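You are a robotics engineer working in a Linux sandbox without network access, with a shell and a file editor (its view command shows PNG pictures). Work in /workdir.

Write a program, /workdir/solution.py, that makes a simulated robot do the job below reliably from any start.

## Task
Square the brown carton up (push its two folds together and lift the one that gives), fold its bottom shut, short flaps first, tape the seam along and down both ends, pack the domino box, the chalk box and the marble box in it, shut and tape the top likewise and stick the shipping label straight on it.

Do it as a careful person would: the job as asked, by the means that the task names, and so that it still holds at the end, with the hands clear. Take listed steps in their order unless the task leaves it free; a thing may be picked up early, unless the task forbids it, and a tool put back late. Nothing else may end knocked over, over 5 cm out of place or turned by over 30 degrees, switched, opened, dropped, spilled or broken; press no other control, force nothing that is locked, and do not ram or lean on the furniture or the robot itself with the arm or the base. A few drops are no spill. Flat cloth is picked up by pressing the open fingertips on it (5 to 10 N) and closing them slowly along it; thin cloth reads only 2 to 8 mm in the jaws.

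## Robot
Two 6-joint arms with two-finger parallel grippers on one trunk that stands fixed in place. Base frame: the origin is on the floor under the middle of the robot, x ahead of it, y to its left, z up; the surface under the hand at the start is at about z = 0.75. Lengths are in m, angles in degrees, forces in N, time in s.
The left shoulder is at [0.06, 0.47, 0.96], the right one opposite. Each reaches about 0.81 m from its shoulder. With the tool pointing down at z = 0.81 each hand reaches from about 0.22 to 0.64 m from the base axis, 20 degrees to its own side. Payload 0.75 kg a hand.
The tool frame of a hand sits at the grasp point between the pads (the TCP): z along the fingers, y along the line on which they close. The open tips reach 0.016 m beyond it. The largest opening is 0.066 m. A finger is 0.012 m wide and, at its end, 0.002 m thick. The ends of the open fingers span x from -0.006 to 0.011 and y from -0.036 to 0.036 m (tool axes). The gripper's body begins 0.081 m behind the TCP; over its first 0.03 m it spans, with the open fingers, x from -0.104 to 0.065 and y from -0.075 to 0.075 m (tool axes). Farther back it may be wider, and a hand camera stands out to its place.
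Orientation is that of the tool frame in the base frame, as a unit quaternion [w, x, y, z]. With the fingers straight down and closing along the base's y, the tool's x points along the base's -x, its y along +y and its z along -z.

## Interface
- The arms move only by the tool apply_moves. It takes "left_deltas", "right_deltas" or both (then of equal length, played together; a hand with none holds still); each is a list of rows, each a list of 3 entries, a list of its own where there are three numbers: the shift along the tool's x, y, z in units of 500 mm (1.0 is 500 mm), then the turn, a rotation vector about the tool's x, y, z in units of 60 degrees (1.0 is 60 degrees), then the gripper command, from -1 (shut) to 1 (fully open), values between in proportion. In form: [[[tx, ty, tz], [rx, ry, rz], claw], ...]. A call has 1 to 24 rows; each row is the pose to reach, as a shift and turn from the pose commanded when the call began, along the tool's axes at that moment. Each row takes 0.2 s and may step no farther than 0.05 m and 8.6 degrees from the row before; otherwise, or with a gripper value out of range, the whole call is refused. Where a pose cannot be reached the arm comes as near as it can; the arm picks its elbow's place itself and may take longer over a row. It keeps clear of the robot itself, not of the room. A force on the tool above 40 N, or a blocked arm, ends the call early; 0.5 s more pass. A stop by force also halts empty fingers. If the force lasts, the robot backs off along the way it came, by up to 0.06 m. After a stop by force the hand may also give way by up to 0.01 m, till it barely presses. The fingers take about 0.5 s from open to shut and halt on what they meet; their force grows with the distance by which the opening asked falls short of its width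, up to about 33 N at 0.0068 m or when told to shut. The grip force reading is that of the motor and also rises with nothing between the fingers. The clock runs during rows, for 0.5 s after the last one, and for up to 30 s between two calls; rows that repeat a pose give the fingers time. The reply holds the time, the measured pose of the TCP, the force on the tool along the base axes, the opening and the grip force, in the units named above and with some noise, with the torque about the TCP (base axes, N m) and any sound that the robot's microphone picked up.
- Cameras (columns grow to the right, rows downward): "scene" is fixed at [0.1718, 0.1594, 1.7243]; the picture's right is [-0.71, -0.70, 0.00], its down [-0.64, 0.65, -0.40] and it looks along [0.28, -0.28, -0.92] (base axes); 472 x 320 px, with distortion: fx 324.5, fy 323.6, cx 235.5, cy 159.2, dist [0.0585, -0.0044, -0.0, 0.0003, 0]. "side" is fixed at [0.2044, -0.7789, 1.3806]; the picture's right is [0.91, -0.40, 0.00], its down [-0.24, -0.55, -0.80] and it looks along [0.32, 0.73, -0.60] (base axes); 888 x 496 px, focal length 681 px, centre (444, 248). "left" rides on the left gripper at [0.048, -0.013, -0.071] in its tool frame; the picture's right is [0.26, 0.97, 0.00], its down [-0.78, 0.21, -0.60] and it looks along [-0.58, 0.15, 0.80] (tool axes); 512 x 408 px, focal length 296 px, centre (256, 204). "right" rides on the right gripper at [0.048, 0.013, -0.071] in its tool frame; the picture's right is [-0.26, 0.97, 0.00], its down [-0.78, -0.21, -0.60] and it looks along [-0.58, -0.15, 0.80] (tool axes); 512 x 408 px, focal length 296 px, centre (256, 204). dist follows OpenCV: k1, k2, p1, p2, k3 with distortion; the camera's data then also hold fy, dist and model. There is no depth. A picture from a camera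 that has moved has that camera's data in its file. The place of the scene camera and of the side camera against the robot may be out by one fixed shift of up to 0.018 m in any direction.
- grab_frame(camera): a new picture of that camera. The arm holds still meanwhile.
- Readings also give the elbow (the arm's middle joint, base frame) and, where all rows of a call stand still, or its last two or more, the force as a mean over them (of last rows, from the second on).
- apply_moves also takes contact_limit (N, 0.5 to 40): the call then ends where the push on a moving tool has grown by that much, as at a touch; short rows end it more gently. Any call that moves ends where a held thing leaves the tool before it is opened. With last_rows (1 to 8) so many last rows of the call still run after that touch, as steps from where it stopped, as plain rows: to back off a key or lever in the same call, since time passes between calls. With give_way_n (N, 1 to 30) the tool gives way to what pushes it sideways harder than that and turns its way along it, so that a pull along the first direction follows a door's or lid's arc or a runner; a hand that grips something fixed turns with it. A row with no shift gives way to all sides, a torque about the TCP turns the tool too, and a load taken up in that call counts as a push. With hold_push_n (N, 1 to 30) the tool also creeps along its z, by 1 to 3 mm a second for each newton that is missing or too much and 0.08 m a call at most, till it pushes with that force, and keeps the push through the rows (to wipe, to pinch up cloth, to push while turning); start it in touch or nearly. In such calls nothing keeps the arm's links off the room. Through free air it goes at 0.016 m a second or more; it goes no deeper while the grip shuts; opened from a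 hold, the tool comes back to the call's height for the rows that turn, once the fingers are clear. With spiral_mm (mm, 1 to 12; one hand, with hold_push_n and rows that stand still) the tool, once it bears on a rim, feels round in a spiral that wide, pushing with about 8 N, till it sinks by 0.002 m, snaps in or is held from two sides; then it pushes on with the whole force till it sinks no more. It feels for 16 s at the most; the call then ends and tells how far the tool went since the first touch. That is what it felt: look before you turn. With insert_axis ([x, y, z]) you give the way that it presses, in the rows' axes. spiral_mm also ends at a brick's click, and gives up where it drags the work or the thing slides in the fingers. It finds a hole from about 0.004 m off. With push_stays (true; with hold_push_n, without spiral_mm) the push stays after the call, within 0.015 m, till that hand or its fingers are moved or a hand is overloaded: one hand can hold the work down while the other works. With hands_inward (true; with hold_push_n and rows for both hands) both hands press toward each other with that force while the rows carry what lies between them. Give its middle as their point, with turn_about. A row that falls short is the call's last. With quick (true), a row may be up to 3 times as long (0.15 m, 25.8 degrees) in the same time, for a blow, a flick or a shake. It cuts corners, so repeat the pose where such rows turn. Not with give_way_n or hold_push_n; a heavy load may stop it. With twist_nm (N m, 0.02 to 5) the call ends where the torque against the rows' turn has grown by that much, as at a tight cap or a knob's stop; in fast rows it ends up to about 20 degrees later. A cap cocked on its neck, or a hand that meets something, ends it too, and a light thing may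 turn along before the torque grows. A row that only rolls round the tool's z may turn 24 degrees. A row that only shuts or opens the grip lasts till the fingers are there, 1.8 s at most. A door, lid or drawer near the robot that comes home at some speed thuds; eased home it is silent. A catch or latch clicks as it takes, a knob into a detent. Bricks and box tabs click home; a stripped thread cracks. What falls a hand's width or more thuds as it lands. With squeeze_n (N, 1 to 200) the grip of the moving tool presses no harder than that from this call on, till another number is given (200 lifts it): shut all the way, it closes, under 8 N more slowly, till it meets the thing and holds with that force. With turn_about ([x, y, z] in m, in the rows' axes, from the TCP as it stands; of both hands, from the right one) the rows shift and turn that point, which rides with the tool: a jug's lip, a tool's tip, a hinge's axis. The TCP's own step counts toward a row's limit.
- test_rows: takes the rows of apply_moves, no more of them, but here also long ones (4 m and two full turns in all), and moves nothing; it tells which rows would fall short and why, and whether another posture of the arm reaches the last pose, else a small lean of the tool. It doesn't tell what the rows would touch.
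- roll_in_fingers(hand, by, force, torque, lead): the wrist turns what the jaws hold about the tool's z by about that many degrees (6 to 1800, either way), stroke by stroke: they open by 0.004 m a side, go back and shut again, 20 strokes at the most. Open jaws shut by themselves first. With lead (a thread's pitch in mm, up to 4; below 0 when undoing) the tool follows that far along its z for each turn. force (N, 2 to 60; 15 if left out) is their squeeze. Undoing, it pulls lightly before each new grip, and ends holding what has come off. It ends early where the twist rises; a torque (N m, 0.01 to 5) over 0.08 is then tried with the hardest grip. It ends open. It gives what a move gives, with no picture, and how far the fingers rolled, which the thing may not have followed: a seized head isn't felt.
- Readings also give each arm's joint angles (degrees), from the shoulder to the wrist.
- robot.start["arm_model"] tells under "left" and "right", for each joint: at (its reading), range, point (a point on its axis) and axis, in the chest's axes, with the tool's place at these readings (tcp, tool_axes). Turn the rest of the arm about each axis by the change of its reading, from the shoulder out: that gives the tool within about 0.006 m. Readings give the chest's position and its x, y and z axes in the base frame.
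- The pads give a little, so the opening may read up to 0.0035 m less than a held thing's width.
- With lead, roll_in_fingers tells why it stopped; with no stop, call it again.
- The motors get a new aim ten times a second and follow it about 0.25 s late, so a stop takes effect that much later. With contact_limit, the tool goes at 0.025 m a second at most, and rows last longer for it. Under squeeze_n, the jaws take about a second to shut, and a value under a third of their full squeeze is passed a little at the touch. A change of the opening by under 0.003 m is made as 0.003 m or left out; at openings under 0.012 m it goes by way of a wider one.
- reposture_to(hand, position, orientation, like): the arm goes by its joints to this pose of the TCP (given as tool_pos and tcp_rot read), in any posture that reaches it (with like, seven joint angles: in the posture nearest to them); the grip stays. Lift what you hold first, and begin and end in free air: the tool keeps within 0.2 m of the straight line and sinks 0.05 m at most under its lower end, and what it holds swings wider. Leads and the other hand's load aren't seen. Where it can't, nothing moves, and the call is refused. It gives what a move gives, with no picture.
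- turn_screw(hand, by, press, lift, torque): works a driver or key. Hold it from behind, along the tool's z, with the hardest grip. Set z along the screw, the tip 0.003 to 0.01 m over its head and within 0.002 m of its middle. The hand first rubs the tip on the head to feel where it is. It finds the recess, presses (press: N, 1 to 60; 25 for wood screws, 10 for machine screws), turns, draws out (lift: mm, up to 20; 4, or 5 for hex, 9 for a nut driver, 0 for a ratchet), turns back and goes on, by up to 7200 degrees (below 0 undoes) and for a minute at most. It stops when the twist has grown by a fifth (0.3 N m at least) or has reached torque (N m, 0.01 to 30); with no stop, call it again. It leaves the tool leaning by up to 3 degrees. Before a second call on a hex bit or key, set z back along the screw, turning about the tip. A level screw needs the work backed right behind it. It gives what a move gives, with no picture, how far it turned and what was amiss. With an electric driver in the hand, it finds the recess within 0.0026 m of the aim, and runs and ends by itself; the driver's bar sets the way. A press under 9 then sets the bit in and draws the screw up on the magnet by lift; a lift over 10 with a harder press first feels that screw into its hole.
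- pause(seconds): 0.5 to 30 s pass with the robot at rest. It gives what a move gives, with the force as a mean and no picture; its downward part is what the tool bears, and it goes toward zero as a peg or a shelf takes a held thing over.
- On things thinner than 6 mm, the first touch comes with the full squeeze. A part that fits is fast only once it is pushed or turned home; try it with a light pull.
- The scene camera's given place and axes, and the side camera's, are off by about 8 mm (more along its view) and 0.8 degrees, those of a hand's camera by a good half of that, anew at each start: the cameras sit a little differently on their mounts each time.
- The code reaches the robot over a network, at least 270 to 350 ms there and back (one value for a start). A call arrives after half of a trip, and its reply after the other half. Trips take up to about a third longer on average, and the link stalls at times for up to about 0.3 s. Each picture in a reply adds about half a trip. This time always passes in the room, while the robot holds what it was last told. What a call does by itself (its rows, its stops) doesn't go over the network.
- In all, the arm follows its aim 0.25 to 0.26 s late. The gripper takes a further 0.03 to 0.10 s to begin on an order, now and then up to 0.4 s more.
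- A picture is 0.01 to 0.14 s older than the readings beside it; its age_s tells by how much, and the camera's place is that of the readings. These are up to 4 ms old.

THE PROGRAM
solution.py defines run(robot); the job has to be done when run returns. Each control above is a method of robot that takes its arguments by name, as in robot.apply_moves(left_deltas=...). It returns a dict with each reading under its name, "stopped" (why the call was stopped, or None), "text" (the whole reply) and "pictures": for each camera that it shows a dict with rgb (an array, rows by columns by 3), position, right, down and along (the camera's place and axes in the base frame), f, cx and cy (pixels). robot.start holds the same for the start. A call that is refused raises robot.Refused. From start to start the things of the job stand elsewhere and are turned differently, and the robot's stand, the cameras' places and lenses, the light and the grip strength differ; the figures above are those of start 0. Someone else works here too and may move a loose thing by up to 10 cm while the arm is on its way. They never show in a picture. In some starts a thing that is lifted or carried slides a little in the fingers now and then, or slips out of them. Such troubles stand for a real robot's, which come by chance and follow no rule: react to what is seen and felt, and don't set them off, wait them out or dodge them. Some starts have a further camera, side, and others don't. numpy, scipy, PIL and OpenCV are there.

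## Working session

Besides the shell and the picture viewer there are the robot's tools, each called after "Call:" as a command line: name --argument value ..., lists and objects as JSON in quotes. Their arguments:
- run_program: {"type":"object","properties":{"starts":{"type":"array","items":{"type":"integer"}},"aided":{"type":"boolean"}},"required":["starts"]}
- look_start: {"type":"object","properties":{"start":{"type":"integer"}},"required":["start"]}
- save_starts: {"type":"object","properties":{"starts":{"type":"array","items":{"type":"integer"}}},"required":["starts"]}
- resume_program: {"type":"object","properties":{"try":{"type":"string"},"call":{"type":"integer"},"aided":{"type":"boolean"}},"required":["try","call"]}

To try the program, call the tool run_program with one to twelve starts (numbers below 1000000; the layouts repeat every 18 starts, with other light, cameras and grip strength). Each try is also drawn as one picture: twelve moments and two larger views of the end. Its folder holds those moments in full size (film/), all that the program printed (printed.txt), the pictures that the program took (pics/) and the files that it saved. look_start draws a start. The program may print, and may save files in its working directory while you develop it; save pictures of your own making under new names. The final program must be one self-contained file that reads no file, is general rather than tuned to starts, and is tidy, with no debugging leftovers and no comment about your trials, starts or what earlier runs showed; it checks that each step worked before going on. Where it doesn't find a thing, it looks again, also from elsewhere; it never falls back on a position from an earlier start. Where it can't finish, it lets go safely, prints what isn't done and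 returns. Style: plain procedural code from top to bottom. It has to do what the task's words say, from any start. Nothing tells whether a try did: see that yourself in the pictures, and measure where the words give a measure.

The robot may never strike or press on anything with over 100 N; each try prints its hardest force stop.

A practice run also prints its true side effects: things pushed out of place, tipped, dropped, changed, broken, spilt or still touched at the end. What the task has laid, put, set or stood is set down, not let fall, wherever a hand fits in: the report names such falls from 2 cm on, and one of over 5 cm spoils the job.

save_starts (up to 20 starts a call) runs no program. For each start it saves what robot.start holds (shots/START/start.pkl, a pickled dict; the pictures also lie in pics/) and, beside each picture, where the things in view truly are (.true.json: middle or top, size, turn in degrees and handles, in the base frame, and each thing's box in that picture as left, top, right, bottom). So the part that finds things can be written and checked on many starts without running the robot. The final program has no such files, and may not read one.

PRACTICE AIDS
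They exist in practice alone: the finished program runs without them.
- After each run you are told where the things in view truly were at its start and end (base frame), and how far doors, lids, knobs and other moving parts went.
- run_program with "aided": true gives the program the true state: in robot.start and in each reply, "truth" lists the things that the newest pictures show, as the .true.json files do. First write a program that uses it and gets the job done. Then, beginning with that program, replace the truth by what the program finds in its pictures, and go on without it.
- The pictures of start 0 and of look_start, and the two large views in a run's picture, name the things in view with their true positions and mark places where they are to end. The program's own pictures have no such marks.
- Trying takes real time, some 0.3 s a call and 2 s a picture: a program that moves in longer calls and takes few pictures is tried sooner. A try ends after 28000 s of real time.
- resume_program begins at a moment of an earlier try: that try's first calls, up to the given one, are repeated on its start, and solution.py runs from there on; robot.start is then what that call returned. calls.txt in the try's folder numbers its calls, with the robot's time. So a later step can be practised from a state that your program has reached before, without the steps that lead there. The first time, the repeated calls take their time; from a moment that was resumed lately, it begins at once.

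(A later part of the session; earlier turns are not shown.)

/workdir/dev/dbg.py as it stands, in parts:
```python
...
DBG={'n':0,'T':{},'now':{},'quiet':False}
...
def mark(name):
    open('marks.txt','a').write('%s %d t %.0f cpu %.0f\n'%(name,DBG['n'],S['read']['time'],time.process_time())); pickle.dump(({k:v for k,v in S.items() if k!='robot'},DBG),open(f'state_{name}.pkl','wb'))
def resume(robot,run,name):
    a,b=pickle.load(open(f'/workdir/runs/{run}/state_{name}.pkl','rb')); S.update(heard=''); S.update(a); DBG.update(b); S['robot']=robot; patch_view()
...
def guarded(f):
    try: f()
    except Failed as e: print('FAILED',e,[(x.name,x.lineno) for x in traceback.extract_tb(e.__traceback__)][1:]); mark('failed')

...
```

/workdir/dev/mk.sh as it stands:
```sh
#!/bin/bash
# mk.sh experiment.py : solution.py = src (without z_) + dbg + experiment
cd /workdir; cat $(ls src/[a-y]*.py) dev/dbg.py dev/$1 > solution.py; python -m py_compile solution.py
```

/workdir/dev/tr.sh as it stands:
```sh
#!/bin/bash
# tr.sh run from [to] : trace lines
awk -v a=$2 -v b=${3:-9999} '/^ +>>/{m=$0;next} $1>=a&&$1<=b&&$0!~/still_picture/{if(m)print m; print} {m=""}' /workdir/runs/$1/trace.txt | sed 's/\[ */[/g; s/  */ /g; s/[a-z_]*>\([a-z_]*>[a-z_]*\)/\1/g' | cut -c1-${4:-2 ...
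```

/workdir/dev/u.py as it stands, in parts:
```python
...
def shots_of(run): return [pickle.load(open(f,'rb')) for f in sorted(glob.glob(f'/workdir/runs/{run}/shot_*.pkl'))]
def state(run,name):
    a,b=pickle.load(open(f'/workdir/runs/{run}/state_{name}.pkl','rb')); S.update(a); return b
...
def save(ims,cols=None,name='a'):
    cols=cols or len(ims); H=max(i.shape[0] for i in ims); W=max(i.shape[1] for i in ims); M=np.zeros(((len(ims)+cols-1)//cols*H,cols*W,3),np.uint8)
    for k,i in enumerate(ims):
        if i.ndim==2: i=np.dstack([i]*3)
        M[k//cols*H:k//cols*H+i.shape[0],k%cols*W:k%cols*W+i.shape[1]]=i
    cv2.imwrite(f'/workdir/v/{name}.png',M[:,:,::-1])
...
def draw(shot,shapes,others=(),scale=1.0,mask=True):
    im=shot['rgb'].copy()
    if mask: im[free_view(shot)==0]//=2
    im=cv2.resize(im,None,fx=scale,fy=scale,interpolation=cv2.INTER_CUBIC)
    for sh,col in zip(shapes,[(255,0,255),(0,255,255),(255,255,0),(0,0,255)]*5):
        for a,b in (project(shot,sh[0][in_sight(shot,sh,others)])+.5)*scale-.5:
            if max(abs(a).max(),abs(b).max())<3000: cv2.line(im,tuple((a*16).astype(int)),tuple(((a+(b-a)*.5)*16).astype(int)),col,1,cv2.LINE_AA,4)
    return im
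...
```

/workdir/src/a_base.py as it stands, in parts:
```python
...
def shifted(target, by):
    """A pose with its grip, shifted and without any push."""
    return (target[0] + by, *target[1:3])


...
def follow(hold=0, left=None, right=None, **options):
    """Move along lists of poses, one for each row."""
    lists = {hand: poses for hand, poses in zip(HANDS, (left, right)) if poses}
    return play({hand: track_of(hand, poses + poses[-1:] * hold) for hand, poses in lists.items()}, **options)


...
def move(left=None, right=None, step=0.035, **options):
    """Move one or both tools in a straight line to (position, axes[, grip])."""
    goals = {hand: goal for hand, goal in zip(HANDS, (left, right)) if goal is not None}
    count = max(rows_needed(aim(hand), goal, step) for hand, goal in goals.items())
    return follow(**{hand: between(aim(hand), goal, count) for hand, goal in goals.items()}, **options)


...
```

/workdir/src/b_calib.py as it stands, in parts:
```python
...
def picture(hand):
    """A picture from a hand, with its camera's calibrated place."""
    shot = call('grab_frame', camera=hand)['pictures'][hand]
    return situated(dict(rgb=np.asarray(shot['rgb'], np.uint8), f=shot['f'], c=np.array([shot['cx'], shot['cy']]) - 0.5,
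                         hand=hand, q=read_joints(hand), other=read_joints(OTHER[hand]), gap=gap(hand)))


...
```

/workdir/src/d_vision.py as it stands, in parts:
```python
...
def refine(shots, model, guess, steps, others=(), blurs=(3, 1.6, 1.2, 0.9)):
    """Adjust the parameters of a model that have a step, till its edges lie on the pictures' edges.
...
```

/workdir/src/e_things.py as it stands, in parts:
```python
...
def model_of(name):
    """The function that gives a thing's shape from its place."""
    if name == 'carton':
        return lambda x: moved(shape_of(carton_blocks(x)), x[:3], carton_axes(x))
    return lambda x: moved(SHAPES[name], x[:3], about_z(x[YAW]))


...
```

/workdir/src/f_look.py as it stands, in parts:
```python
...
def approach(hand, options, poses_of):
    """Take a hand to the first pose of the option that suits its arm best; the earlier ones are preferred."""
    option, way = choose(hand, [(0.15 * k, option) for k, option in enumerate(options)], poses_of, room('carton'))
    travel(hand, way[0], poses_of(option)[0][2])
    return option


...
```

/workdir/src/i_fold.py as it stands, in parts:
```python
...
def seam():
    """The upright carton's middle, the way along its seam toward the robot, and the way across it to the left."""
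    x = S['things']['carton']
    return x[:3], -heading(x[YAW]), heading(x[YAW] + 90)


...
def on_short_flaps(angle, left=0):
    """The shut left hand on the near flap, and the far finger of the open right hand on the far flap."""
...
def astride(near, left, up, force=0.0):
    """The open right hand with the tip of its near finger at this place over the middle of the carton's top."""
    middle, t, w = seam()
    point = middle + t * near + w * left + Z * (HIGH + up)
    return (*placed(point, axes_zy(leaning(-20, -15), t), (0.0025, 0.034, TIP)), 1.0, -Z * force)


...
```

```bash
cd /workdir && bash dev/tr.sh 077_start3 96 111 220; echo; bash dev/tr.sh 077_start1 460 475 260 | sed 's/C\[.*G piv/G piv/'; echo;  bash dev/tr.sh 077_start1 168 198 290 | sed 's/C\[.*G piv/G piv/'; cat dev/u.py
```

```text
98 t=227 close_bottom>gclose_end>gfold_short_flaps>approach>travel R [498 -185 1039] e[-2 -2 -1] F[-9 -5 -3] g65.9 | C[404 -155 876] y-21.4 up[0 -90 0] th82 
99 t=233 close_bottom>gclose_end>gfold_short_flaps>approach>travel L [268 -84 1047] e[0 0 0] F[-2 11 -3] g0.0 | C[404 -155 876] y-21.4 up[0 -90 0] th82 
100 t=234 close_bottom>gclose_end>g>fold_short_flaps L [286 -90 994] e[0 2 -2] F[-1 -3 4] g0.0 R [499 -182 997] e[0 1 -3] F[9 6 3] g65.9 | C[404 -155 876] y-21.4 up[0 -90 0] th82 
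101 t=240 close_bottom>gclose_end>gfold_short_flaps>sweep L [340 -114 939] e[2 -1 1] F[1 -9 11] g0.0 R [439 -160 957] e[2 -1 13] F[-2 -2 11] g65.9 | C[395 -143 876] y9.3 up[0 -90 0] th25 babo=-5 lbo=2
102 t=242 close_bottom>gclose_end>gfold_short_flaps>sweep L [335 -111 932] e[-3 2 -6] F[2 -8 1] g0.0 R [438 -162 940] e[1 -3 -4] F[3 1 3] g65.9 | C[381 -157 877] y26.9 up[0 -90 0] th42 
103 t=243 close_bottom>gclose_end>g>fold_short_flaps R [417 -150 938] e[1 -2 1] F[11 4 4] g65.9 | C[367 -156 876] y32.0 up[0 -90 0] th35 
104 t=245 close_bottom>gclose_end>g>fold_short_flaps R [406 -146 938] e[7 -1 18] F[12 6 17] g65.9 | C[360 -154 876] y32.8 up[0 -90 0] th30 bat=-4
105 t=247 close_bottom>gclose_end>gfold_short_flaps>shift L [272 -84 1025] e[-1 2 -3] F[1 -4 -1] g0.0 | C[360 -154 876] y32.9 up[0 -90 0] th30 bat=-4
106 t=250 close_bottom>gclose_end>gfold_long_flaps>fold_long_flapapproach>travel L [235 -140 1036] e[0 0 0] F[2 -10 -2] g0.0 | C[360 -154 876] y32.9 up[0 -90 0] th30 bat=-5
107 t=252 close_bottom>gclose_end>gfold_long_flaps>fold_long_flapapproach>travel>reposture | C[360 -154 876] y32.8 up[0 -90 0] th30 bat=-5
108 t=254 close_bottom>gclose_end>gfold_long_flaps>fold_long_flapapproach>travel L [354 -63 1059] e[-1 -3 0] F[5 -8 -1] g0.0 | C[360 -154 876] y32.8 up[0 -90 0] th30 bat=-5
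109 t=255 close_bottom>gclose_end>gfold_long_flaps>fold_long_flap>set_on L [354 -61 1028] e[0 -1 1] F[0 -3 3] g0.0 | C[359 -154 876] y32.8 up[0 -90 0] th30 bat=-5
110 t=257 close_bottom>gclose_end>gfold_long_flaps>fold_long_flap>set_on L [354 -60 1019] e[0 0 0] F[1 -3 3] g0.0 | C[359 -154 876] y32.9 up[0 -90 0] th30 bat=-5
111 t=258 close_bottom>gclose_end>gfold_long_flaps>fold_long_flap>set_on L [352 -61 1005] e[-2 -1 -14] F[1 -1 3] g0.0 | C[359 -154 876] y32.9 up[0 -90 0] th30 bat=-5

460 t=1022 close_top>gclose_end>lay_tapeg>start_tape R [587 -255 1109] e[-1 -1 1] F[-8 0 -4] g21.8 | G piv-2 inp-1 tool[184 37 -3] carton[-151 18 133]
463 t=1028 close_top>gclose_end>lay_tapeg>start_tape R [588 -258 973] e[1 0 2] F[0 0 -1] g21.8 | G piv-2 inp-1 tool[184 35 -5] carton[-143 1 1]
 > ['heard: rip, snap, rip'] [[68, 46, 61, -11, 39, 19], [5, 34, 101, -66, -71, 59]]
464 t=1030 close_top>gclose_end>lay_tapeg>start_tape R [572 -251 971] e[-3 2 0] F[13 -1 -8] g22.5 | G piv-2 inp-5 tool[187 22 -2] carton[-125 1 -2]
 > ['heard: snap, rip, rip'] [[68, 46, 61, -11, 39, 19], [5, 28, 100, -69, -68, 67]]
465 t=1033 close_top>gclose_end>lay_tapeg>start_tape R [573 -249 1019] e[-2 3 -4] F[3 -2 -10] g23.0 | G piv-2 inp-6 tool[188 18 -3] carton[-125 0 45]
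 > ['heard: rip'] [[68, 46, 61, -11, 39, 19], [6, 25, 100, -70, -67, 70]]
466 t=1035 close_top>gclose_end>lay_tape R [568 -245 1039] e[-3 6 -2] F[6 0 -8] g21.8 | G piv-1 inp-1 tool[187 37 -2] carton[-100 3 74]
467 t=1037 close_top>gclose_end>lay_tape R [541 -235 1042] e[3 0 1] F[9 0 -7] g21.8 | G piv-1 inp-1 tool[187 36 -2] carton[-95 3 64]
 > ['heard: rip'] [[68, 46, 61, -11, 39, 19], [9, 19, 110, -65, -66, 53]]
468 t=1039 close_top>gclose_end>lay_tape R [529 -231 1046] e[2 0 3] F[8 1 2] g21.8 | G piv-2 inp0 tool[186 39 -3] carton[-94 1 64]
 > ['heard: rip, rip, rip'] [[68, 46, 61, -11, 39, 19], [27, 1, 135, -47, -59, 9]]
469 t=1044 close_top>gclose_end>lay_tape R [388 -165 1052] e[3 -1 2] F[6 2 3] g21.8 | G piv-3 inp-1 tool[185 34 -9] carton[-35 -5 65]
 > ['heard: snap'] [[68, 46, 61, -11, 39, 19], [27, -11, 126, -60, -46, 32]]
470 t=1046 close_top>gclose_end>lay_tape>shift R [386 -164 1146] e[1 0 -4] F[2 0 -9] g21.8 | G piv-4 inp-1 tool[184 38 -10] carton[-26 -7 158]
471 t=1050 close_top>gclose_end>g>put_gun_back R [548 -470 1323] e[0 0 2] F[0 0 -9] g21.8 | G piv-3 inp-0 tool[181 44 -16] carton[-289 -158 342]
472 t=1051 close_top>gclose_end>gput_gun_back>reposture | G piv-2 inp-1 tool[184 45 -16] carton[-195 -198 232]
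473 t=1057 close_top>gclose_end>g>put_gun_back R [484 -396 1100] e[16 -20 -24] F[8 0 -3] g21.8 | G piv-3 inp-1 tool[194 23 -12] carton[-236 -110 476]
474 t=1060 close_top>gclose_end>g>put_gun_back R [470 -376 1127] e[2 0 3] F[7 -1 -4] g21.8 | G piv-3 inp-1 tool[184 23 -11] carton[-322 -206 412]
475 t=1062 close_top>gclose_end>g>put_gun_back R [353 -395 1004] e[1 -1 3] F[1 0 -1] g21.8 | G piv-3 inp-1 tool[184 30 -8] carton[-235 -217 121]

169 t=374 close_bottom>gclose_end>lay_tapeg>start_tape R [593 -231 1044] e[0 0 3] F[2 0 -1] g21.8 | G piv-3 inp-1 tool[183 37 -6] carton[-145 -3 0]
170 t=376 close_bottom>gclose_end>lay_tapeg>start_tape R [580 -225 1041] e[0 1 0] F[14 -2 -7] g22.1 | G piv-3 inp-4 tool[185 27 -6] carton[-126 -4 -3]
 > ['heard: rip, rip'] [[68, 34, 73, -17, 29, 23], [8, 25, 89, -78, -65, 83]]
171 t=378 close_bottom>gclose_end>lay_tapeg>start_tape R [579 -222 1089] e[-1 4 -4] F[4 -2 -10] g22.5 | G piv-2 inp-5 tool[186 23 -5] carton[-126 -2 44]
172 t=380 close_bottom>gclose_end>lay_tape R [573 -218 1109] e[-3 6 -3] F[2 0 -9] g21.8 | G piv-1 inp-1 tool[185 37 -1] carton[-103 4 71]
173 t=383 close_bottom>gclose_end>lay_tape R [544 -212 1114] e[2 0 3] F[9 1 -5] g21.8 | G piv-1 inp-1 tool[185 36 -2] carton[-97 1 65]
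 > ['heard: rip'] [[68, 34, 73, -17, 29, 23], [11, 14, 99, -75, -62, 69]]
174 t=384 close_bottom>gclose_end>lay_tape R [531 -209 1118] e[0 -1 6] F[8 1 4] g21.8 | G piv-1 inp-0 tool[184 40 -1] carton[-97 1 64]
 > ['heard: rip, rip, rip'] [[68, 34, 73, -17, 29, 23], [27, -7, 126, -62, -50, 29]]
175 t=389 close_bottom>gclose_end>lay_tape R [386 -155 1124] e[2 -1 4] F[7 2 5] g21.8 | G piv-2 inp-1 tool[182 36 -6] carton[-37 -4 65]
176 t=392 close_bottom>gclose_end>lay_tape>lift_off L [326 -56 994] e[1 -1 0] F[4 -8 0] g43.5 | G piv-1 inp-1 tool[183 34 -4] carton[-39 -3 65]
177 t=395 close_bottom>gclose_end>lay_tapepress>approach>travel L [411 -96 983] e[1 0 -2] F[-10 10 -2] g0.0 | G piv-1 inp-1 tool[183 34 -4] carton[-38 -3 65]
178 t=396 close_bottom>gclose_end>lay_tapepress>set_on L [410 -95 948] e[0 1 0] F[1 -3 2] g0.0 | G piv-1 inp-1 tool[183 34 -4] carton[-38 -3 65]
179 t=398 close_bottom>gclose_end>lay_tapepress>set_on L [411 -97 944] e[1 -1 4] F[2 -2 6] g0.0 | G piv-1 inp-1 tool[183 34 -4] carton[-38 -3 65]
180 t=399 close_bottom>gclose_end>lay_tapepress>set_on L [411 -97 943] e[1 -1 3] F[0 -1 21] g0.0 | G piv-1 inp-1 tool[183 34 -4] carton[-38 -3 65]
 > ['heard: rip, rip, rip'] [[48, 49, 48, 46, 58, -70], [60, -17, 143, -16, -37, -30]]
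181 t=404 close_bottom>gclose_end>lay_tape R [235 -98 1085] e[1 -1 -5] F[5 4 3] g22.8 | G piv-2 inp-6 tool[183 17 -7] carton[43 -9 65]
 > ['heard: rip, rip'] [[48, 49, 48, 46, 58, -70], [82, -13, 145, 18, -43, -67]]
182 t=407 close_bottom>gclose_end>lay_tape R [161 -70 1062] e[2 0 -5] F[2 -3 4] g22.8 | G piv-2 inp-7 tool[183 16 -6] carton[98 -8 65]
183 t=409 close_bottom>gclose_end>lay_tape>cut_tape R [146 -64 1071] e[2 1 3] F[1 -6 -3] g21.8 | G piv-2 inp-1 tool[182 35 -8] carton[125 -6 60]
184 t=411 close_bottom>gclose_end>lay_tape>cut_tape R [146 -64 1051] e[-1 1 5] F[-1 2 0] g21.8 | G piv-2 inp-1 tool[182 36 -9] carton[126 -6 39]
 > ['heard: rip'] [[48, 49, 48, 46, 58, -70], [83, -9, 146, 18, -49, -71]]
185 t=413 close_bottom>gclose_end>lay_tape>cut_tape R [155 -67 1048] e[3 0 3] F[-5 4 -3] g23.8 | G piv-2 inp8 tool[175 64 -10] carton[126 -8 27]
 > ['heard: rip'] [[48, 49, 48, 46, 58, -70], [83, 1, 149, 16, -62, -67]]
186 t=415 close_bottom>gclose_end>lay_tape>cut_tape R [155 -68 1001] e[3 -1 2] F[-4 2 1] g23.9 | G piv-2 inp10 tool[174 68 -10] carton[126 -9 -22]
187 t=417 close_bottom>gclose_end>lay_tape>cut_tape R [169 -72 1009] e[3 0 -2] F[-4 8 -10] g23.9 | G piv-2 inp10 tool[175 69 -9] carton[126 -10 -24]
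188 t=419 close_bottom>gclose_end>lay_tape>cut_tape R [178 -77 1023] e[-3 1 0] F[-8 5 -9] g23.9 | G piv-3 inp9 tool[175 68 -11] carton[130 -8 -19]
189 t=421 close_bottom>gclose_end>lay_tape>cut_tape R [192 -80 1037] e[-5 4 5] F[-12 4 -7] g24.1 | G piv-4 inp10 tool[174 71 -13] carton[137 -6 -14]
190 t=423 close_bottom>gclose_end>lay_tape>cut_tape R [208 -86 1049] e[-6 4 9] F[-11 4 -4] g24.2 | G piv-4 inp10 tool[174 70 -13] carton[140 -4 -9]
191 t=425 close_bottom>gclose_end>lay_tape>cut_tape R [227 -92 1059] e[-5 5 14] F[-10 6 -2] g24.6 | G piv-5 inp12 tool[171 76 -17] carton[148 -5 -3]
192 t=428 close_bottom>gclose_end>lay_tape>cut_tape R [186 -79 1049] e[0 0 2] F[0 -1 -6] g22.8 | G piv0 inp5 tool[183 56 -1] carton[172 2 -13]
 > ['heard: snap'] [[48, 49, 48, 46, 58, -70], [65, -25, 133, -16, -18, -10]]
193 t=430 close_bottom>gclose_end>lay_tape>cut_tape R [219 -90 1168] e[0 2 -4] F[1 2 -9] g22.5 | G piv-1 inp3 tool[184 50 -3] carton[148 1 104]
194 t=432 close_bottom>gclose_end>lay_tape>lift_off L [445 -2 1041] e[0 0 1] F[6 -5 0] g0.0 | G piv0 inp4 tool[184 51 -1] carton[147 3 106]
195 t=436 close_bottom>gclose_end>lay_tapepark>travel L [279 367 1008] e[1 -2 2] F[4 -2 1] g0.0 | G piv0 inp3 tool[184 51 -2] carton[146 3 108]
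196 t=441 close_bottom>gclose_end>g>put_gun_back R [548 -472 1323] e[0 -2 2] F[-6 0 -9] g21.8 | G piv-0 inp1 tool[183 48 -7] carton[-284 -177 274]
197 t=443 close_bottom>gclose_end>gput_gun_back>reposture | G piv1 inp-0 tool[185 48 -5] carton[-191 -214 153]
198 t=449 close_bottom>gclose_end>g>put_gun_back R [484 -396 1100] e[15 -20 -24] F[7 0 -3] g21.7 | G piv1 inp-0 tool[195 25 -2] carton[-236 -126 399]
import os,sys
for f in sorted(os.listdir('/workdir/src')):
    if f.endswith('.py') and f[0]!='z': exec(open('/workdir/src/'+f).read())
import pickle,glob
np.set_printoptions(precision=4, suppress=True, linewidth=170)
def A(*v): return np.array(v,float)
def shots_of(run): return [pickle.load(open(f,'rb')) for f in sorted(glob.glob(f'/workdir/runs/{run}/shot_*.pkl'))]
def state(run,name):
    a,b=pickle.load(open(f'/workdir/runs/{run}/state_{name}.pkl','rb')); S.update(a); return b
def rect(s,O,a,b,na,nb,res):
    i,j=np.meshgrid(np.arange(na),np.arange(nb)); m=project(s,O+i[...,None]*res*a+j[...,None]*res*b).astype(np.float32)
    return cv2.remap(s['rgb'],m[...,0],m[...,1],cv2.INTER_CUBIC)
def save(ims,cols=None,name='a'):
    cols=cols or len(ims); H=max(i.shape[0] for i in ims); W=max(i.shape[1] for i in ims); M=np.zeros(((len(ims)+cols-1)//cols*H,cols*W,3),np.uint8)
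    for k,i in enumerate(ims):
        if i.ndim==2: i=np.dstack([i]*3)
        M[k//cols*H:k//cols*H+i.shape[0],k%cols*W:k%cols*W+i.shape[1]]=i
    cv2.imwrite(f'/workdir/v/{name}.png',M[:,:,::-1])
import json
def layout(k):
    T={}
    for f in sorted(glob.glob(f'/workdir/shots/{k}/pics/*.true.json')):
        for t in json.load(open(f))['things']: T.setdefault(t['name'],t)
    return T
def draw(shot,shapes,others=(),scale=1.0,mask=True):
    im=shot['rgb'].copy()
    if mask: im[free_view(shot)==0]//=2
    im=cv2.resize(im,None,fx=scale,fy=scale,interpolation=cv2.INTER_CUBIC)
    for sh,col in zip(shapes,[(255,0,255),(0,255,255),(255,255,0),(0,0,255)]*5):
        for a,b in (project(shot,sh[0][in_sight(shot,sh,others)])+.5)*scale-.5:
            if max(abs(a).max(),abs(b).max())<3000: cv2.line(im,tuple((a*16).astype(int)),tuple(((a+(b-a)*.5)*16).astype(int)),col,1,cv2.LINE_AA,4)
    return im
def finger_masks(s):
    p,R=s['tool']; f=FINGER+[0,s['gap']/2,0]; return [p+f@R.T,p+(f*[1,-1,1])@R.T]
```

View /workdir/runs/077_start3/film.png

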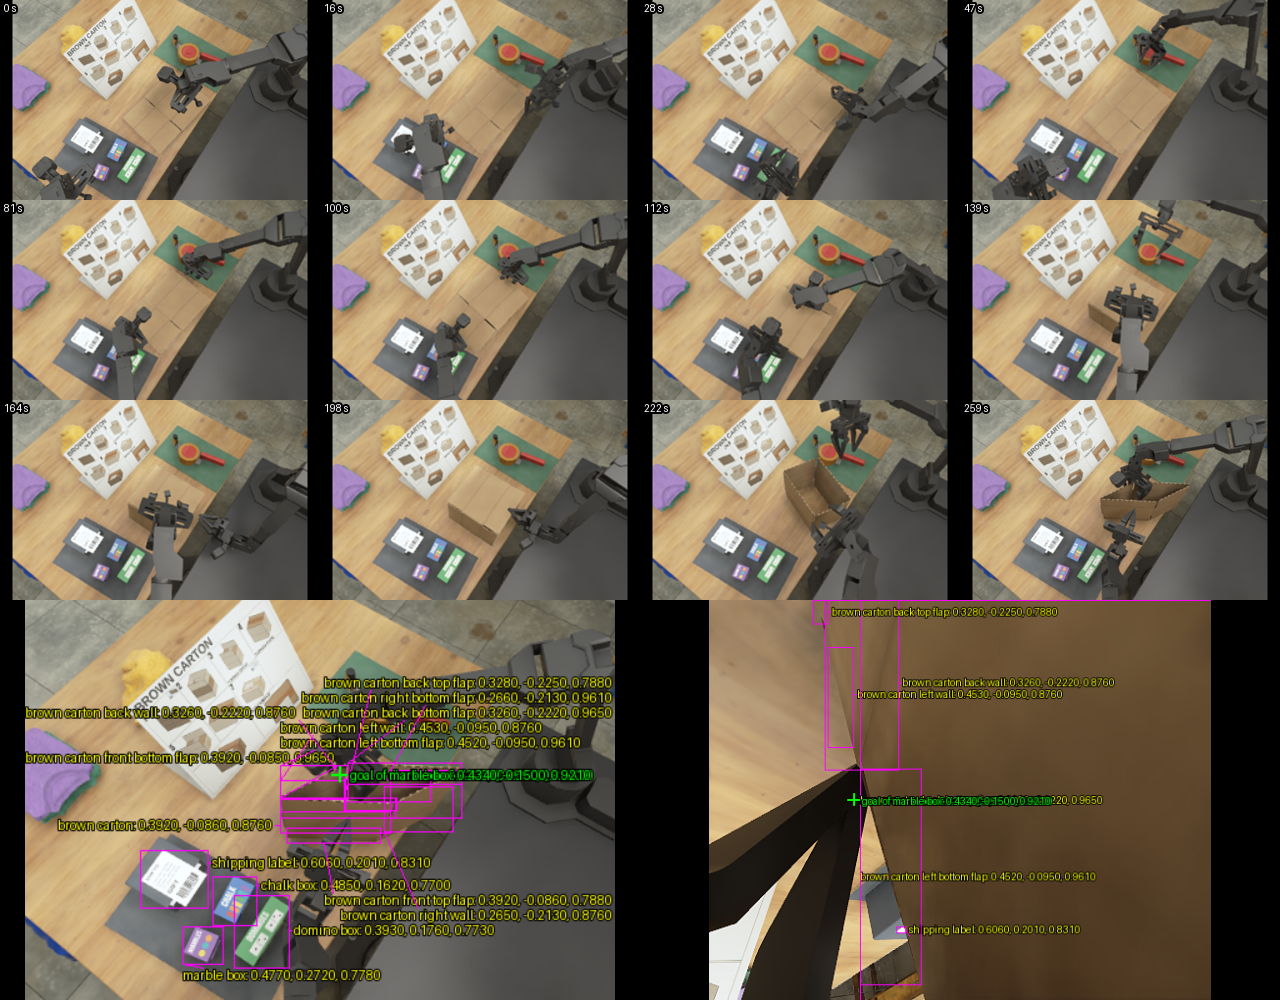

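```bash
cd /workdir && ls runs/077_start0/shot_0[4-6]*; cat > dev/q1.py <<'E'
exec(open('/workdir/dev/u.py').read())
run='077_start0'; D=state(run,'survey1')
sh={s['n']:s for s in shots_of(run)}
ims=[]
for a,b,c in((42,44,55),(62,64,74),(84,86,96)):
    if a not in sh: print([k for k in sh if k>38]); break
    x=sh[c]['things']['carton'] if c in sh else None
    print('before',sh[a]['things']['carton'][:4],'after',x[:4])
    model=model_of('carton'); steps=np.r_[0.001,0.001,0,0.4,np.zeros(11)]
    for n in(a,b):
        f=refine([sh[n]],model,x,steps); print(sh[n]['hand'],f[0][:4],f[1:])
        if a==42: ims.append(draw(sh[n],[model(x)],scale=1.5))
save(ims)
E
python dev/q1.py
```

```text
runs/077_start0/shot_042.pkl
runs/077_start0/shot_044.pkl
runs/077_start0/shot_055.pkl
runs/077_start0/shot_058.pkl
runs/077_start0/shot_062.pkl
runs/077_start0/shot_064.pkl
before [ 0.398  -0.1795  0.7554 59.4588] after [ 0.3972 -0.1768  0.7554 60.0454]
left [ 0.3957 -0.1758  0.7554 59.2103] (2.07304190193095, 143.03989123323555)
right [ 0.3956 -0.1794  0.7554 58.5914] (0.8403040857556604, 10.083649029067924)
before [ 0.3978 -0.18    0.7555 58.7576] after [ 0.398  -0.1767  0.7555 59.445 ]
left [ 0.3976 -0.1765  0.7555 59.3886] (2.0885293938755574, 112.78058726928009)
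right [ 0.3994 -0.1817  0.7555 58.5989] (0.9905782613802397, 11.886939136562876)
[42, 44, 55, 58, 62, 64, 74, 77, 81, 83, 96, 99, 103, 105, 118, 121]
```

View /workdir/v/a.png

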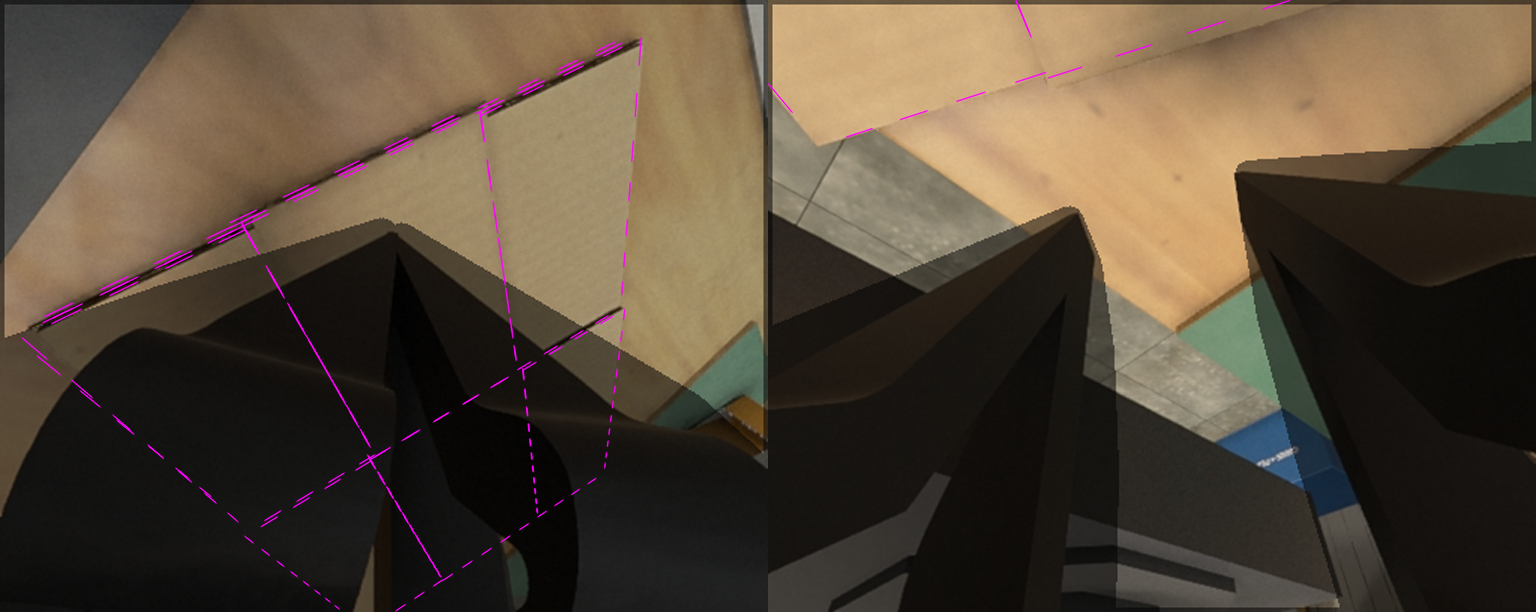

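```bash
cd /workdir && bash dev/tr.sh 077_start1 45 54 200 | sed 's/g>square_up[a-z>_]*//'; bash dev/tr.sh 077_start1 68 81 200| sed 's/g>square_up[a-z>_]*//'; echo; bash dev/tr.sh 077_start3 45 59 200| sed 's/g>square_up[a-z>_]*//'; echo;  bash dev/tr.sh 077_start0 87 93 200| sed 's/g>square_up[a-z>_]*//'; bash dev/tr.sh 077_start0 109 115 200| sed 's/g>square_up[a-z>_]*//'
```

```text
45 t=82  L [364 109 779] e[2 -2 1] F[2 -1 2] g0.0 R [364 -281 783] e[2 1 1] F[2 0 1] g30.0 | C[362 -83 756] y-89.6 up[0 0 90] th2 
46 t=84  L [362 112 766] e[-1 1 0] F[-3 3 12] g0.0 R [364 -282 771] e[2 1 1] F[2 0 3] g30.0 | C[363 -83 757] y-89.9 up[0 0 90] th2 
47 t=86  L [363 112 767] e[1 1 0] F[-3 6 10] g0.0 R [363 -274 770] e[1 -3 -1] F[-4 -9 3] g30.0 | C[363 -76 757] y-90.0 up[1 0 89] th2 
48 t=87  L [364 112 767] e[1 1 0] F[-8 17 10] g0.0 R [363 -274 770] e[2 -2 0] F[0 -13 0] g30.0 | C[363 -76 757] y90.0 up[1 0 89] th2 
49 t=89  L [365 112 766] e[2 1 0] F[-6 22 7] g0.0 R [363 -274 780] e[1 -3 -3] F[-1 -18 -6] g30.0 | C[363 -76 762] y89.9 up[0 0 90] th2 
50 t=90  L [366 112 766] e[4 1 0] F[0 26 1] g0.0 R [364 -274 783] e[2 -4 -3] F[4 -24 -5] g30.0 | C[365 -76 764] y89.6 up[-1 0 89] th2 
51 t=93  L [368 113 766] e[5 2 0] F[0 25 1] g0.0 R [367 -272 805] e[5 -6 -1] F[-1 -30 -4] g30.1 | C[368 -75 775] y90.0 up[-4 0 86] th2 
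52 t=95  L [366 113 766] e[3 2 0] F[5 4 2] g0.0 R [366 -273 772] e[5 -2 1] F[0 -6 4] g30.1 | C[366 -75 758] y-90.0 up[1 1 89] th2 
53 t=96  L [361 118 772] e[-1 -1 0] F[6 -6 -3] g0.0 R [365 -277 775] e[3 3 0] F[5 4 -5] g30.0 | C[365 -75 756] y-89.9 up[0 0 90] th2 
54 t=97  L [362 113 838] e[-1 2 2] F[1 1 -4] g0.0 R [362 -282 840] e[0 1 0] F[0 1 -4] g30.0 | C[365 -75 756] y-89.9 up[0 0 90] th2 
68 t=128  L [363 119 766] e[-2 1 0] F[0 2 14] g0.0 R [363 -273 771] e[1 2 1] F[1 2 3] g30.0 | C[365 -75 757] y-90.0 up[1 0 89] th2 
69 t=129  L [366 121 766] e[0 2 0] F[-3 8 11] g0.0 R [363 -267 770] e[1 -3 0] F[-6 -9 2] g30.1 | C[367 -68 757] y89.5 up[1 0 89] th2 
70 t=131  L [368 121 766] e[2 3 0] F[-5 18 7] g0.0 R [363 -266 770] e[1 -1 0] F[-6 -18 4] g30.1 | C[367 -67 757] y89.6 up[1 0 89] th2 
71 t=133  L [371 121 766] e[5 2 0] F[-4 23 8] g0.0 R [365 -265 782] e[3 -2 -1] F[-1 -22 -4] g30.1 | C[369 -67 761] y89.5 up[0 0 90] th6 
72 t=134  L [371 121 766] e[5 3 0] F[-1 26 5] g0.0 R [366 -265 784] e[4 -2 -2] F[4 -25 -3] g30.1 | C[370 -67 763] y89.5 up[0 0 90] th7 
73 t=136  L [371 121 766] e[5 3 0] F[2 23 1] g0.0 R [368 -261 807] e[6 -2 1] F[-2 -27 -1] g30.2 | C[371 -64 774] y89.9 up[0 0 90] th16 
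74 t=140  L [370 122 766] e[5 3 -1] F[4 16 -5] g0.0 R [368 -247 840] e[6 0 5] F[-2 -20 3] g30.0 | C[370 -58 790] y89.9 up[0 0 90] th29 
75 t=145  L [423 6 769] e[3 1 1] F[1 5 2] g0.0 R [420 -251 918] e[0 4 2] F[-5 -9 13] g30.0 | C[421 -122 833] y88.4 up[3 0 87] th86 
76 t=146  L [421 16 790] e[1 -1 2] F[5 -5 -4] g0.0 | C[420 -121 828] y89.0 up[0 0 90] th84 
77 t=148  L [418 86 958] e[-2 -1 0] F[0 0 -4] g0.0 | C[420 -121 828] y89.0 up[0 0 90] th84 
78 t=152  R [420 -132 877] e[0 0 4] F[-10 -14 16] g29.7 | C[420 -65 806] y87.2 up[0 0 90] th135 
79 t=161  | C[421 -64 806] y87.2 up[0 0 90] th135 
80 t=164  R [420 -295 923] e[0 2 2] F[8 5 -1] g30.0 | C[416 -123 829] y87.1 up[0 0 90] th92 
81 t=166  R [420 -297 971] e[0 0 0] F[0 1 -4] g30.0 | C[416 -123 829] y87.1 up[0 0 90] th92 

45 t=85  L [450 59 782] e[1 0 2] F[2 -2 2] g0.0 R [388 -331 786] e[2 -1 1] F[2 0 2] g29.9 | C[418 -132 756] y82.0 up[0 0 90] th2 
46 t=88  L [448 61 769] e[-2 2 1] F[-4 5 14] g0.0 R [388 -330 773] e[2 0 1] F[3 0 3] g29.9 | C[418 -132 756] y82.1 up[0 0 90] th2 
47 t=89  L [451 60 769] e[1 2 1] F[-8 11 10] g0.0 R [389 -321 771] e[0 -1 -1] F[-6 -6 2] g30.2 | C[421 -125 757] y81.9 up[1 0 89] th2 
48 t=91  L [452 60 769] e[3 2 1] F[-4 15 7] g0.0 R [390 -321 772] e[1 -1 -1] F[-6 -15 0] g30.2 | C[422 -125 758] y81.8 up[1 0 89] th2 
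49 t=93  L [455 60 769] e[5 2 1] F[-8 26 9] g0.0 R [392 -321 784] e[4 -2 -1] F[-3 -17 -5] g30.2 | C[424 -125 764] y81.9 up[-1 0 89] th2 
50 t=94  L [455 61 769] e[6 3 1] F[3 23 6] g0.0 R [393 -320 787] e[4 -2 -1] F[-5 -25 -6] g30.2 | C[425 -124 765] y81.8 up[-1 0 89] th2 
51 t=96  L [456 62 769] e[6 4 1] F[13 13 1] g0.0 R [395 -314 810] e[6 0 2] F[-4 -23 -1] g29.9 | C[430 -122 775] y81.0 up[0 0 90] th16 
52 t=100  L [455 62 769] e[6 4 -1] F[12 8 -6] g0.0 R [397 -301 842] e[6 1 4] F[-3 -16 1] g29.9 | C[430 -115 791] y81.0 up[0 0 90] th30 
53 t=105  L [422 -22 769] e[2 1 -1] F[1 5 1] g0.0 R [420 -279 918] e[0 4 0] F[-5 -8 10] g30.2 | C[425 -150 832] y89.5 up[2 0 88] th86 
54 t=106  L [420 -12 794] e[0 -1 4] F[6 -7 -5] g0.0 | C[425 -149 828] y89.6 up[0 0 90] th84 
55 t=108  L [421 58 957] e[1 0 -3] F[2 -2 -2] g0.0 | C[425 -149 828] y89.6 up[0 0 90] th84 
56 t=112  R [416 -157 865] e[-4 5 -10] F[-6 -9 1] g29.9 | C[420 -63 812] y-89.5 up[0 0 90] th128 
57 t=121  | C[420 -61 812] y-89.4 up[0 0 90] th128 
58 t=124  R [421 -324 924] e[1 2 1] F[7 5 0] g29.9 | C[422 -115 828] y-88.4 up[0 0 90] th82 
59 t=126  R [419 -327 974] e[-1 -1 1] F[-1 0 -4] g29.9 | C[422 -115 828] y-88.4 up[0 0 90] th82 

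87 t=191  L [488 -8 762] e[3 5 -2] F[12 0 -1] g0.0 R [304 -345 772] e[3 0 2] F[-14 -16 7] g30.3 | C[407 -171 756] y60.9 up[0 0 90] th2 
88 t=193  L [491 -9 768] e[6 3 3] F[5 17 0] g0.0 R [304 -344 781] e[2 0 -3] F[-9 -16 -6] g29.9 | C[409 -171 763] y60.2 up[0 0 90] th2 
89 t=194  L [494 -8 768] e[9 5 4] F[10 18 0] g0.0 R [306 -343 784] e[4 1 -2] F[-10 -19 -7] g29.9 | C[412 -170 765] y60.1 up[-1 0 89] th2 
90 t=197  L [498 -1 765] e[13 11 0] F[14 15 -1] g0.0 R [312 -336 807] e[7 5 0] F[-10 -18 -3] g29.9 | C[416 -163 775] y60.4 up[-5 1 85] th2 
91 t=199  L [489 -7 764] e[3 5 -1] F[3 8 1] g0.0 R [305 -345 773] e[3 1 2] F[-2 -4 3] g29.9 | C[408 -170 757] y60.8 up[0 1 89] th2 
92 t=200  L [492 -8 774] e[3 -3 4] F[4 -4 -4] g0.0 R [297 -352 775] e[0 1 0] F[4 3 -6] g29.9 | C[406 -173 756] y60.7 up[0 0 90] th2 
93 t=202  L [489 -15 840] e[3 -2 5] F[1 0 -4] g0.0 R [296 -357 840] e[-1 -1 -1] F[-1 0 -5] g29.9 | C[406 -173 756] y60.7 up[0 0 90] th2 
109 t=245  L [495 -6 765] e[3 2 1] F[-1 15 12] g0.0 R [309 -341 772] e[0 -1 1] F[-16 -17 9] g29.9 | C[412 -167 756] y59.8 up[0 0 90] th2 
110 t=247  L [496 -5 765] e[4 3 1] F[12 8 10] g0.0 R [311 -341 781] e[1 -2 -3] F[-11 -20 -6] g29.9 | C[413 -167 761] y60.0 up[-1 0 89] th2 
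111 t=248  L [497 -4 765] e[6 4 1] F[10 16 9] g0.0 R [312 -340 784] e[2 -1 -3] F[-13 -23 -7] g29.9 | C[415 -166 762] y59.8 up[-2 0 88] th2 
112 t=251  L [501 -1 765] e[9 7 1] F[7 21 11] g0.0 R [316 -336 805] e[4 -1 -1] F[-14 -24 -4] g29.9 | C[418 -163 773] y59.9 up[-5 0 85] th2 
113 t=253  L [501 -1 765] e[9 7 1] F[4 8 9] g0.0 R [316 -337 774] e[6 4 3] F[0 -3 3] g29.9 | C[419 -162 758] y59.9 up[0 1 89] th2 
114 t=254  L [497 -5 774] e[1 -4 5] F[8 -8 -3] g0.0 R [308 -346 775] e[2 2 0] F[4 2 -5] g29.9 | C[412 -167 756] y60.2 up[0 0 90] th2 
115 t=255  L [495 -9 842] e[3 -1 8] F[0 0 -4] g0.0 R [302 -349 841] e[-2 1 0] F[0 -1 -5] g29.9 | C[412 -167 756] y60.2 up[0 0 90] th2 
```

```bash
cd /workdir
cat > dev/e58.py <<'E'

def stages():
    first = -15
    approach('right', [0], lambda _: [shifted(on_short_flaps(first)['right'], Z * 0.04), astride(0.047, 0.01, 0)])
    left = approach('left', (0, 12, 24), lambda left: [shifted(on_short_flaps(first, left)['left'], Z * 0.05 + seam()[1] * 0.02),
                                                       on_short_flaps(50, left)['left'], on_short_flaps(100, left)['left']])
    print(left)
    move(**on_short_flaps(first, left), step=0.02); mark('ready')
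    for a in np.arange(-10,50,5):
        follow(**{h:[p] for h,p in on_short_flaps(a,left).items()})
        if a in(0,15,30): picture('left'); picture('right')
def run(robot):
    resume(robot,'077_start3','stand_on_flaps1'); DBG['quiet']=True; guarded(stages)
E
bash dev/mk.sh e58.py
```

```text
(no output)
```

Call:
resume_program --try "077_start3" --call 97 --aided true

```text
start 3: the program ran to its end; ended at 250 s after 21 calls; force stops 0; side effects: parcel left bottom is still touched; parcel right bottom is still touched; parcel front bottom is still touched; picture: runs/078_start3/film.png
truly, at the start (base frame, m): domino box middle [0.393, 0.176, 0.773], turned -86.0 degrees; brown carton inside top [0.384, -0.052, 0.828], turned -98.0 degrees; chalk box middle [0.485, 0.162, 0.77], turned -79.0 degrees; marble box middle [0.477, 0.272, 0.778], turned -75.0 degrees; shipping label middle [0.606, 0.201, 0.831], turned -83.0 degrees; brown carton back bottom flap middle [0.32, -0.194, 0.761], turned to 0.0 degrees (shut 90.0, open 0.0); brown carton front bottom flap middle [0.341, -0.046, 0.752], turned to 0.0 degrees (shut 90.0, open 0.0); black packing board middle [0.503, 0.224, 0.753], turned -83.0 degrees; brown carton left bottom flap middle [0.349, -0.011, 0.758], turned to 0.0 degrees (shut 90.0, open 0.0); brown carton back wall middle [0.408, -0.206, 0.761], turned to 178.0 degrees (shut 90.0, open 0.0); brown carton right bottom flap middle [0.319, -0.229, 0.754], turned to -0.0 degrees (shut 90.0, open 0.0); brown carton left wall middle [0.433, -0.023, 0.758], turned to 2.0 degrees (shut 90.0, open 0.0); brown carton right wall middle [0.403, -0.241, 0.754], turned to 2.0 degrees (shut 90.0, open 0.0); label feeder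 middle [0.632, 0.204, 0.793], turned -83.0 degrees; brown carton back top flap middle [0.496, -0.218, 0.761], turned to 0.0 degrees (shut 90.0, open 0.0); brown carton front top flap middle [0.517, -0.07, 0.752], turned to 0.0 degrees (shut 90.0, open 0.0)
truly, at the end (base frame, m): brown carton middle [0.447, -0.116, 0.876], turned 180.0 degrees; domino box middle [0.393, 0.176, 0.773], turned -86.0 degrees; brown carton inside top [0.447, -0.193, 0.921], turned 180.0 degrees; chalk box middle [0.485, 0.162, 0.77], turned -79.0 degrees; marble box middle [0.477, 0.272, 0.778], turned -75.0 degrees; shipping label middle [0.606, 0.201, 0.831], turned -83.0 degrees; brown carton left bottom flap middle [0.491, -0.155, 0.961], turned to 5.0 degrees (shut 90.0, open 0.0); brown carton front bottom flap middle [0.447, -0.114, 0.965], turned to -3.1 degrees (shut 90.0, open 0.0); brown carton right bottom flap middle [0.273, -0.155, 0.961], turned to 3.8 degrees (shut 90.0, open 0.0); brown carton back bottom flap middle [0.317, -0.196, 0.965], turned to -1.9 degrees (shut 90.0, open 0.0); brown carton left wall middle [0.493, -0.158, 0.876], turned to 30.0 degrees (shut 90.0, open 0.0); brown carton right wall middle [0.271, -0.153, 0.876], turned to 30.0 degrees (shut 90.0, open 0.0); brown carton back wall middle [0.317, -0.194, 0.876], turned to 150.0 degrees (shut 90.0, open 0.0); brown carton left top flap middle [0.493, -0.158, 0.792], turned to 0.0 degrees (shut 90.0, open 0.0); brown carton front top flap middle [0.447, -0.116, 0.788], turned to -0.1 degrees (shut 90.0, open 0.0); brown carton right top flap middle [0.271, -0.153, 0.792], turned to -0.0 degrees (shut 90.0, open 0.0)
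truly, parts that move: brown carton back bottom flap turns from 90 (shut) to 0 (open) degrees: 0 at the start, -4 to 0.1 on the way, -1.9 at the end; brown carton front bottom flap turns from 90 (shut) to 0 (open) degrees: 0 at the start, -3.5 to 0.4 on the way, -3.1 at the end; brown carton left bottom flap turns from 90 (shut) to 0 (open) degrees: 0 at the start, 0 to 6.2 on the way, 5 at the end; brown carton back wall turns from 90 (shut) to 0 (open) degrees: 178 at the start, 51.7 to 178 on the way, 150 at the end; brown carton right bottom flap turns from 90 (shut) to 0 (open) degrees: -0 at the start, -0 to 5.5 on the way, 3.8 at the end; brown carton left wall turns from 90 (shut) to 0 (open) degrees: 2 at the start, 2 to 128.3 on the way, 30 at the end; brown carton right wall turns from 90 (shut) to 0 (open) degrees: 2 at the start, 2 to 128.3 on the way, 30 at the end; brown carton back top flap turns from 90 (shut) to 0 (open) degrees: 0 at the start, -1.7 to 0 on the way, -1.5 at the end
0
```

```bash
cd /workdir; bash dev/tr.sh 078_start3 98 130 200
```

```text
98 t=226 approach>travel R [498 -185 1039] e[-2 -2 -1] F[-10 -4 -4] g65.9 | C[404 -155 876] y-21.4 up[0 -90 0] th82 
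99 t=231 approach>travel L [268 -84 1047] e[0 0 0] F[-1 9 -1] g0.0 | C[404 -155 876] y-21.4 up[0 -90 0] th82 
100 t=233 guarded L [286 -90 995] e[0 2 -2] F[0 -2 4] g0.0 R [500 -182 997] e[0 0 -3] F[11 6 2] g65.9 | C[404 -155 876] y-21.4 up[0 -90 0] th82 
101 t=234 guarded L [291 -93 996] e[0 0 -2] F[-3 12 -2] g0.0 R [496 -180 1001] e[1 1 0] F[11 5 3] g65.9 | C[404 -155 876] y-21.4 up[0 -90 0] th82 
102 t=235 guarded L [296 -94 997] e[1 1 -1] F[-2 12 -2] g0.0 R [491 -179 1003] e[1 1 0] F[12 6 2] g65.9 | C[404 -155 876] y-21.4 up[0 -90 0] th82 
103 t=236 guarded L [297 -97 996] e[-2 0 -3] F[-2 13 -2] g0.0 R [487 -179 1003] e[1 -1 1] F[11 4 2] g65.9 | C[402 -157 876] y-21.3 up[0 -90 0] th82 lbo=2
106 t=238 guarded L [301 -98 996] e[-3 1 -3] F[-4 12 -2] g0.0 R [483 -178 1003] e[1 -2 0] F[12 6 3] g65.9 | C[397 -166 876] y-16.5 up[0 -90 0] th79 lbo=4 rbo=6
107 t=240 guarded L [307 -101 997] e[-2 0 -2] F[-5 13 0] g0.0 R [478 -175 1003] e[0 -2 1] F[11 6 2] g65.9 | C[390 -182 876] y-7.2 up[0 -90 0] th70 lbo=5 rbo=4
108 t=241 guarded L [309 -104 996] e[-4 -1 -1] F[-6 12 -1] g0.0 R [474 -174 1003] e[2 -2 2] F[10 5 1] g65.9 | C[385 -180 876] y-6.7 up[0 -90 0] th64 lbo=5 rbo=5
111 t=243 guarded L [312 -106 996] e[-6 -2 0] F[-7 13 -1] g0.0 R [470 -173 1002] e[2 -3 2] F[14 5 4] g65.9 | C[379 -177 876] y-6.9 up[0 -90 0] th56 lbo=6 rbo=4
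112 t=244 guarded L [315 -109 995] e[-6 -3 1] F[-8 13 1] g0.0 R [466 -171 1000] e[2 -2 1] F[10 3 2] g65.9 | C[373 -172 876] y-6.4 up[0 -90 0] th47 fbo=-2 lbo=6 rbo=4
113 t=245 guarded L [319 -113 995] e[-7 -5 2] F[-8 14 1] g0.0 R [462 -169 997] e[2 -2 0] F[9 0 3] g65.9 | C[373 -167 876] y-5.2 up[0 -90 0] th40 fbo=-3 lbo=6 rbo=4
116 t=247 guarded L [320 -114 994] e[-9 -4 4] F[-8 13 2] g0.0 R [458 -168 994] e[1 -3 -1] F[7 1 3] g65.9 | C[372 -163 876] y-4.5 up[0 -90 0] th36 fbo=-4 lbo=6 rbo=4
117 t=248 guarded L [327 -114 990] e[-6 -3 3] F[-8 13 4] g0.0 R [455 -167 994] e[1 -3 1] F[3 -1 2] g65.9 | C[378 -159 876] y-2.3 up[0 -90 0] th33 fbo=-3 lbo=6 rbo=4
118 t=249 guarded L [331 -115 987] e[-5 -2 3] F[-8 11 3] g0.0 R [452 -165 992] e[1 -2 2] F[4 0 3] g65.9 | C[382 -155 876] y-0.5 up[0 -90 0] th30 fbo=-3 lbo=5 rbo=4
```

```bash
cd /workdir
cat > dev/q2.py <<'E'
exec(open('/workdir/dev/u.py').read())
save([s['rgb'] for s in shots_of('078_start3')][:4],2)
E
python dev/q2.py
```

```text
(no output)
```

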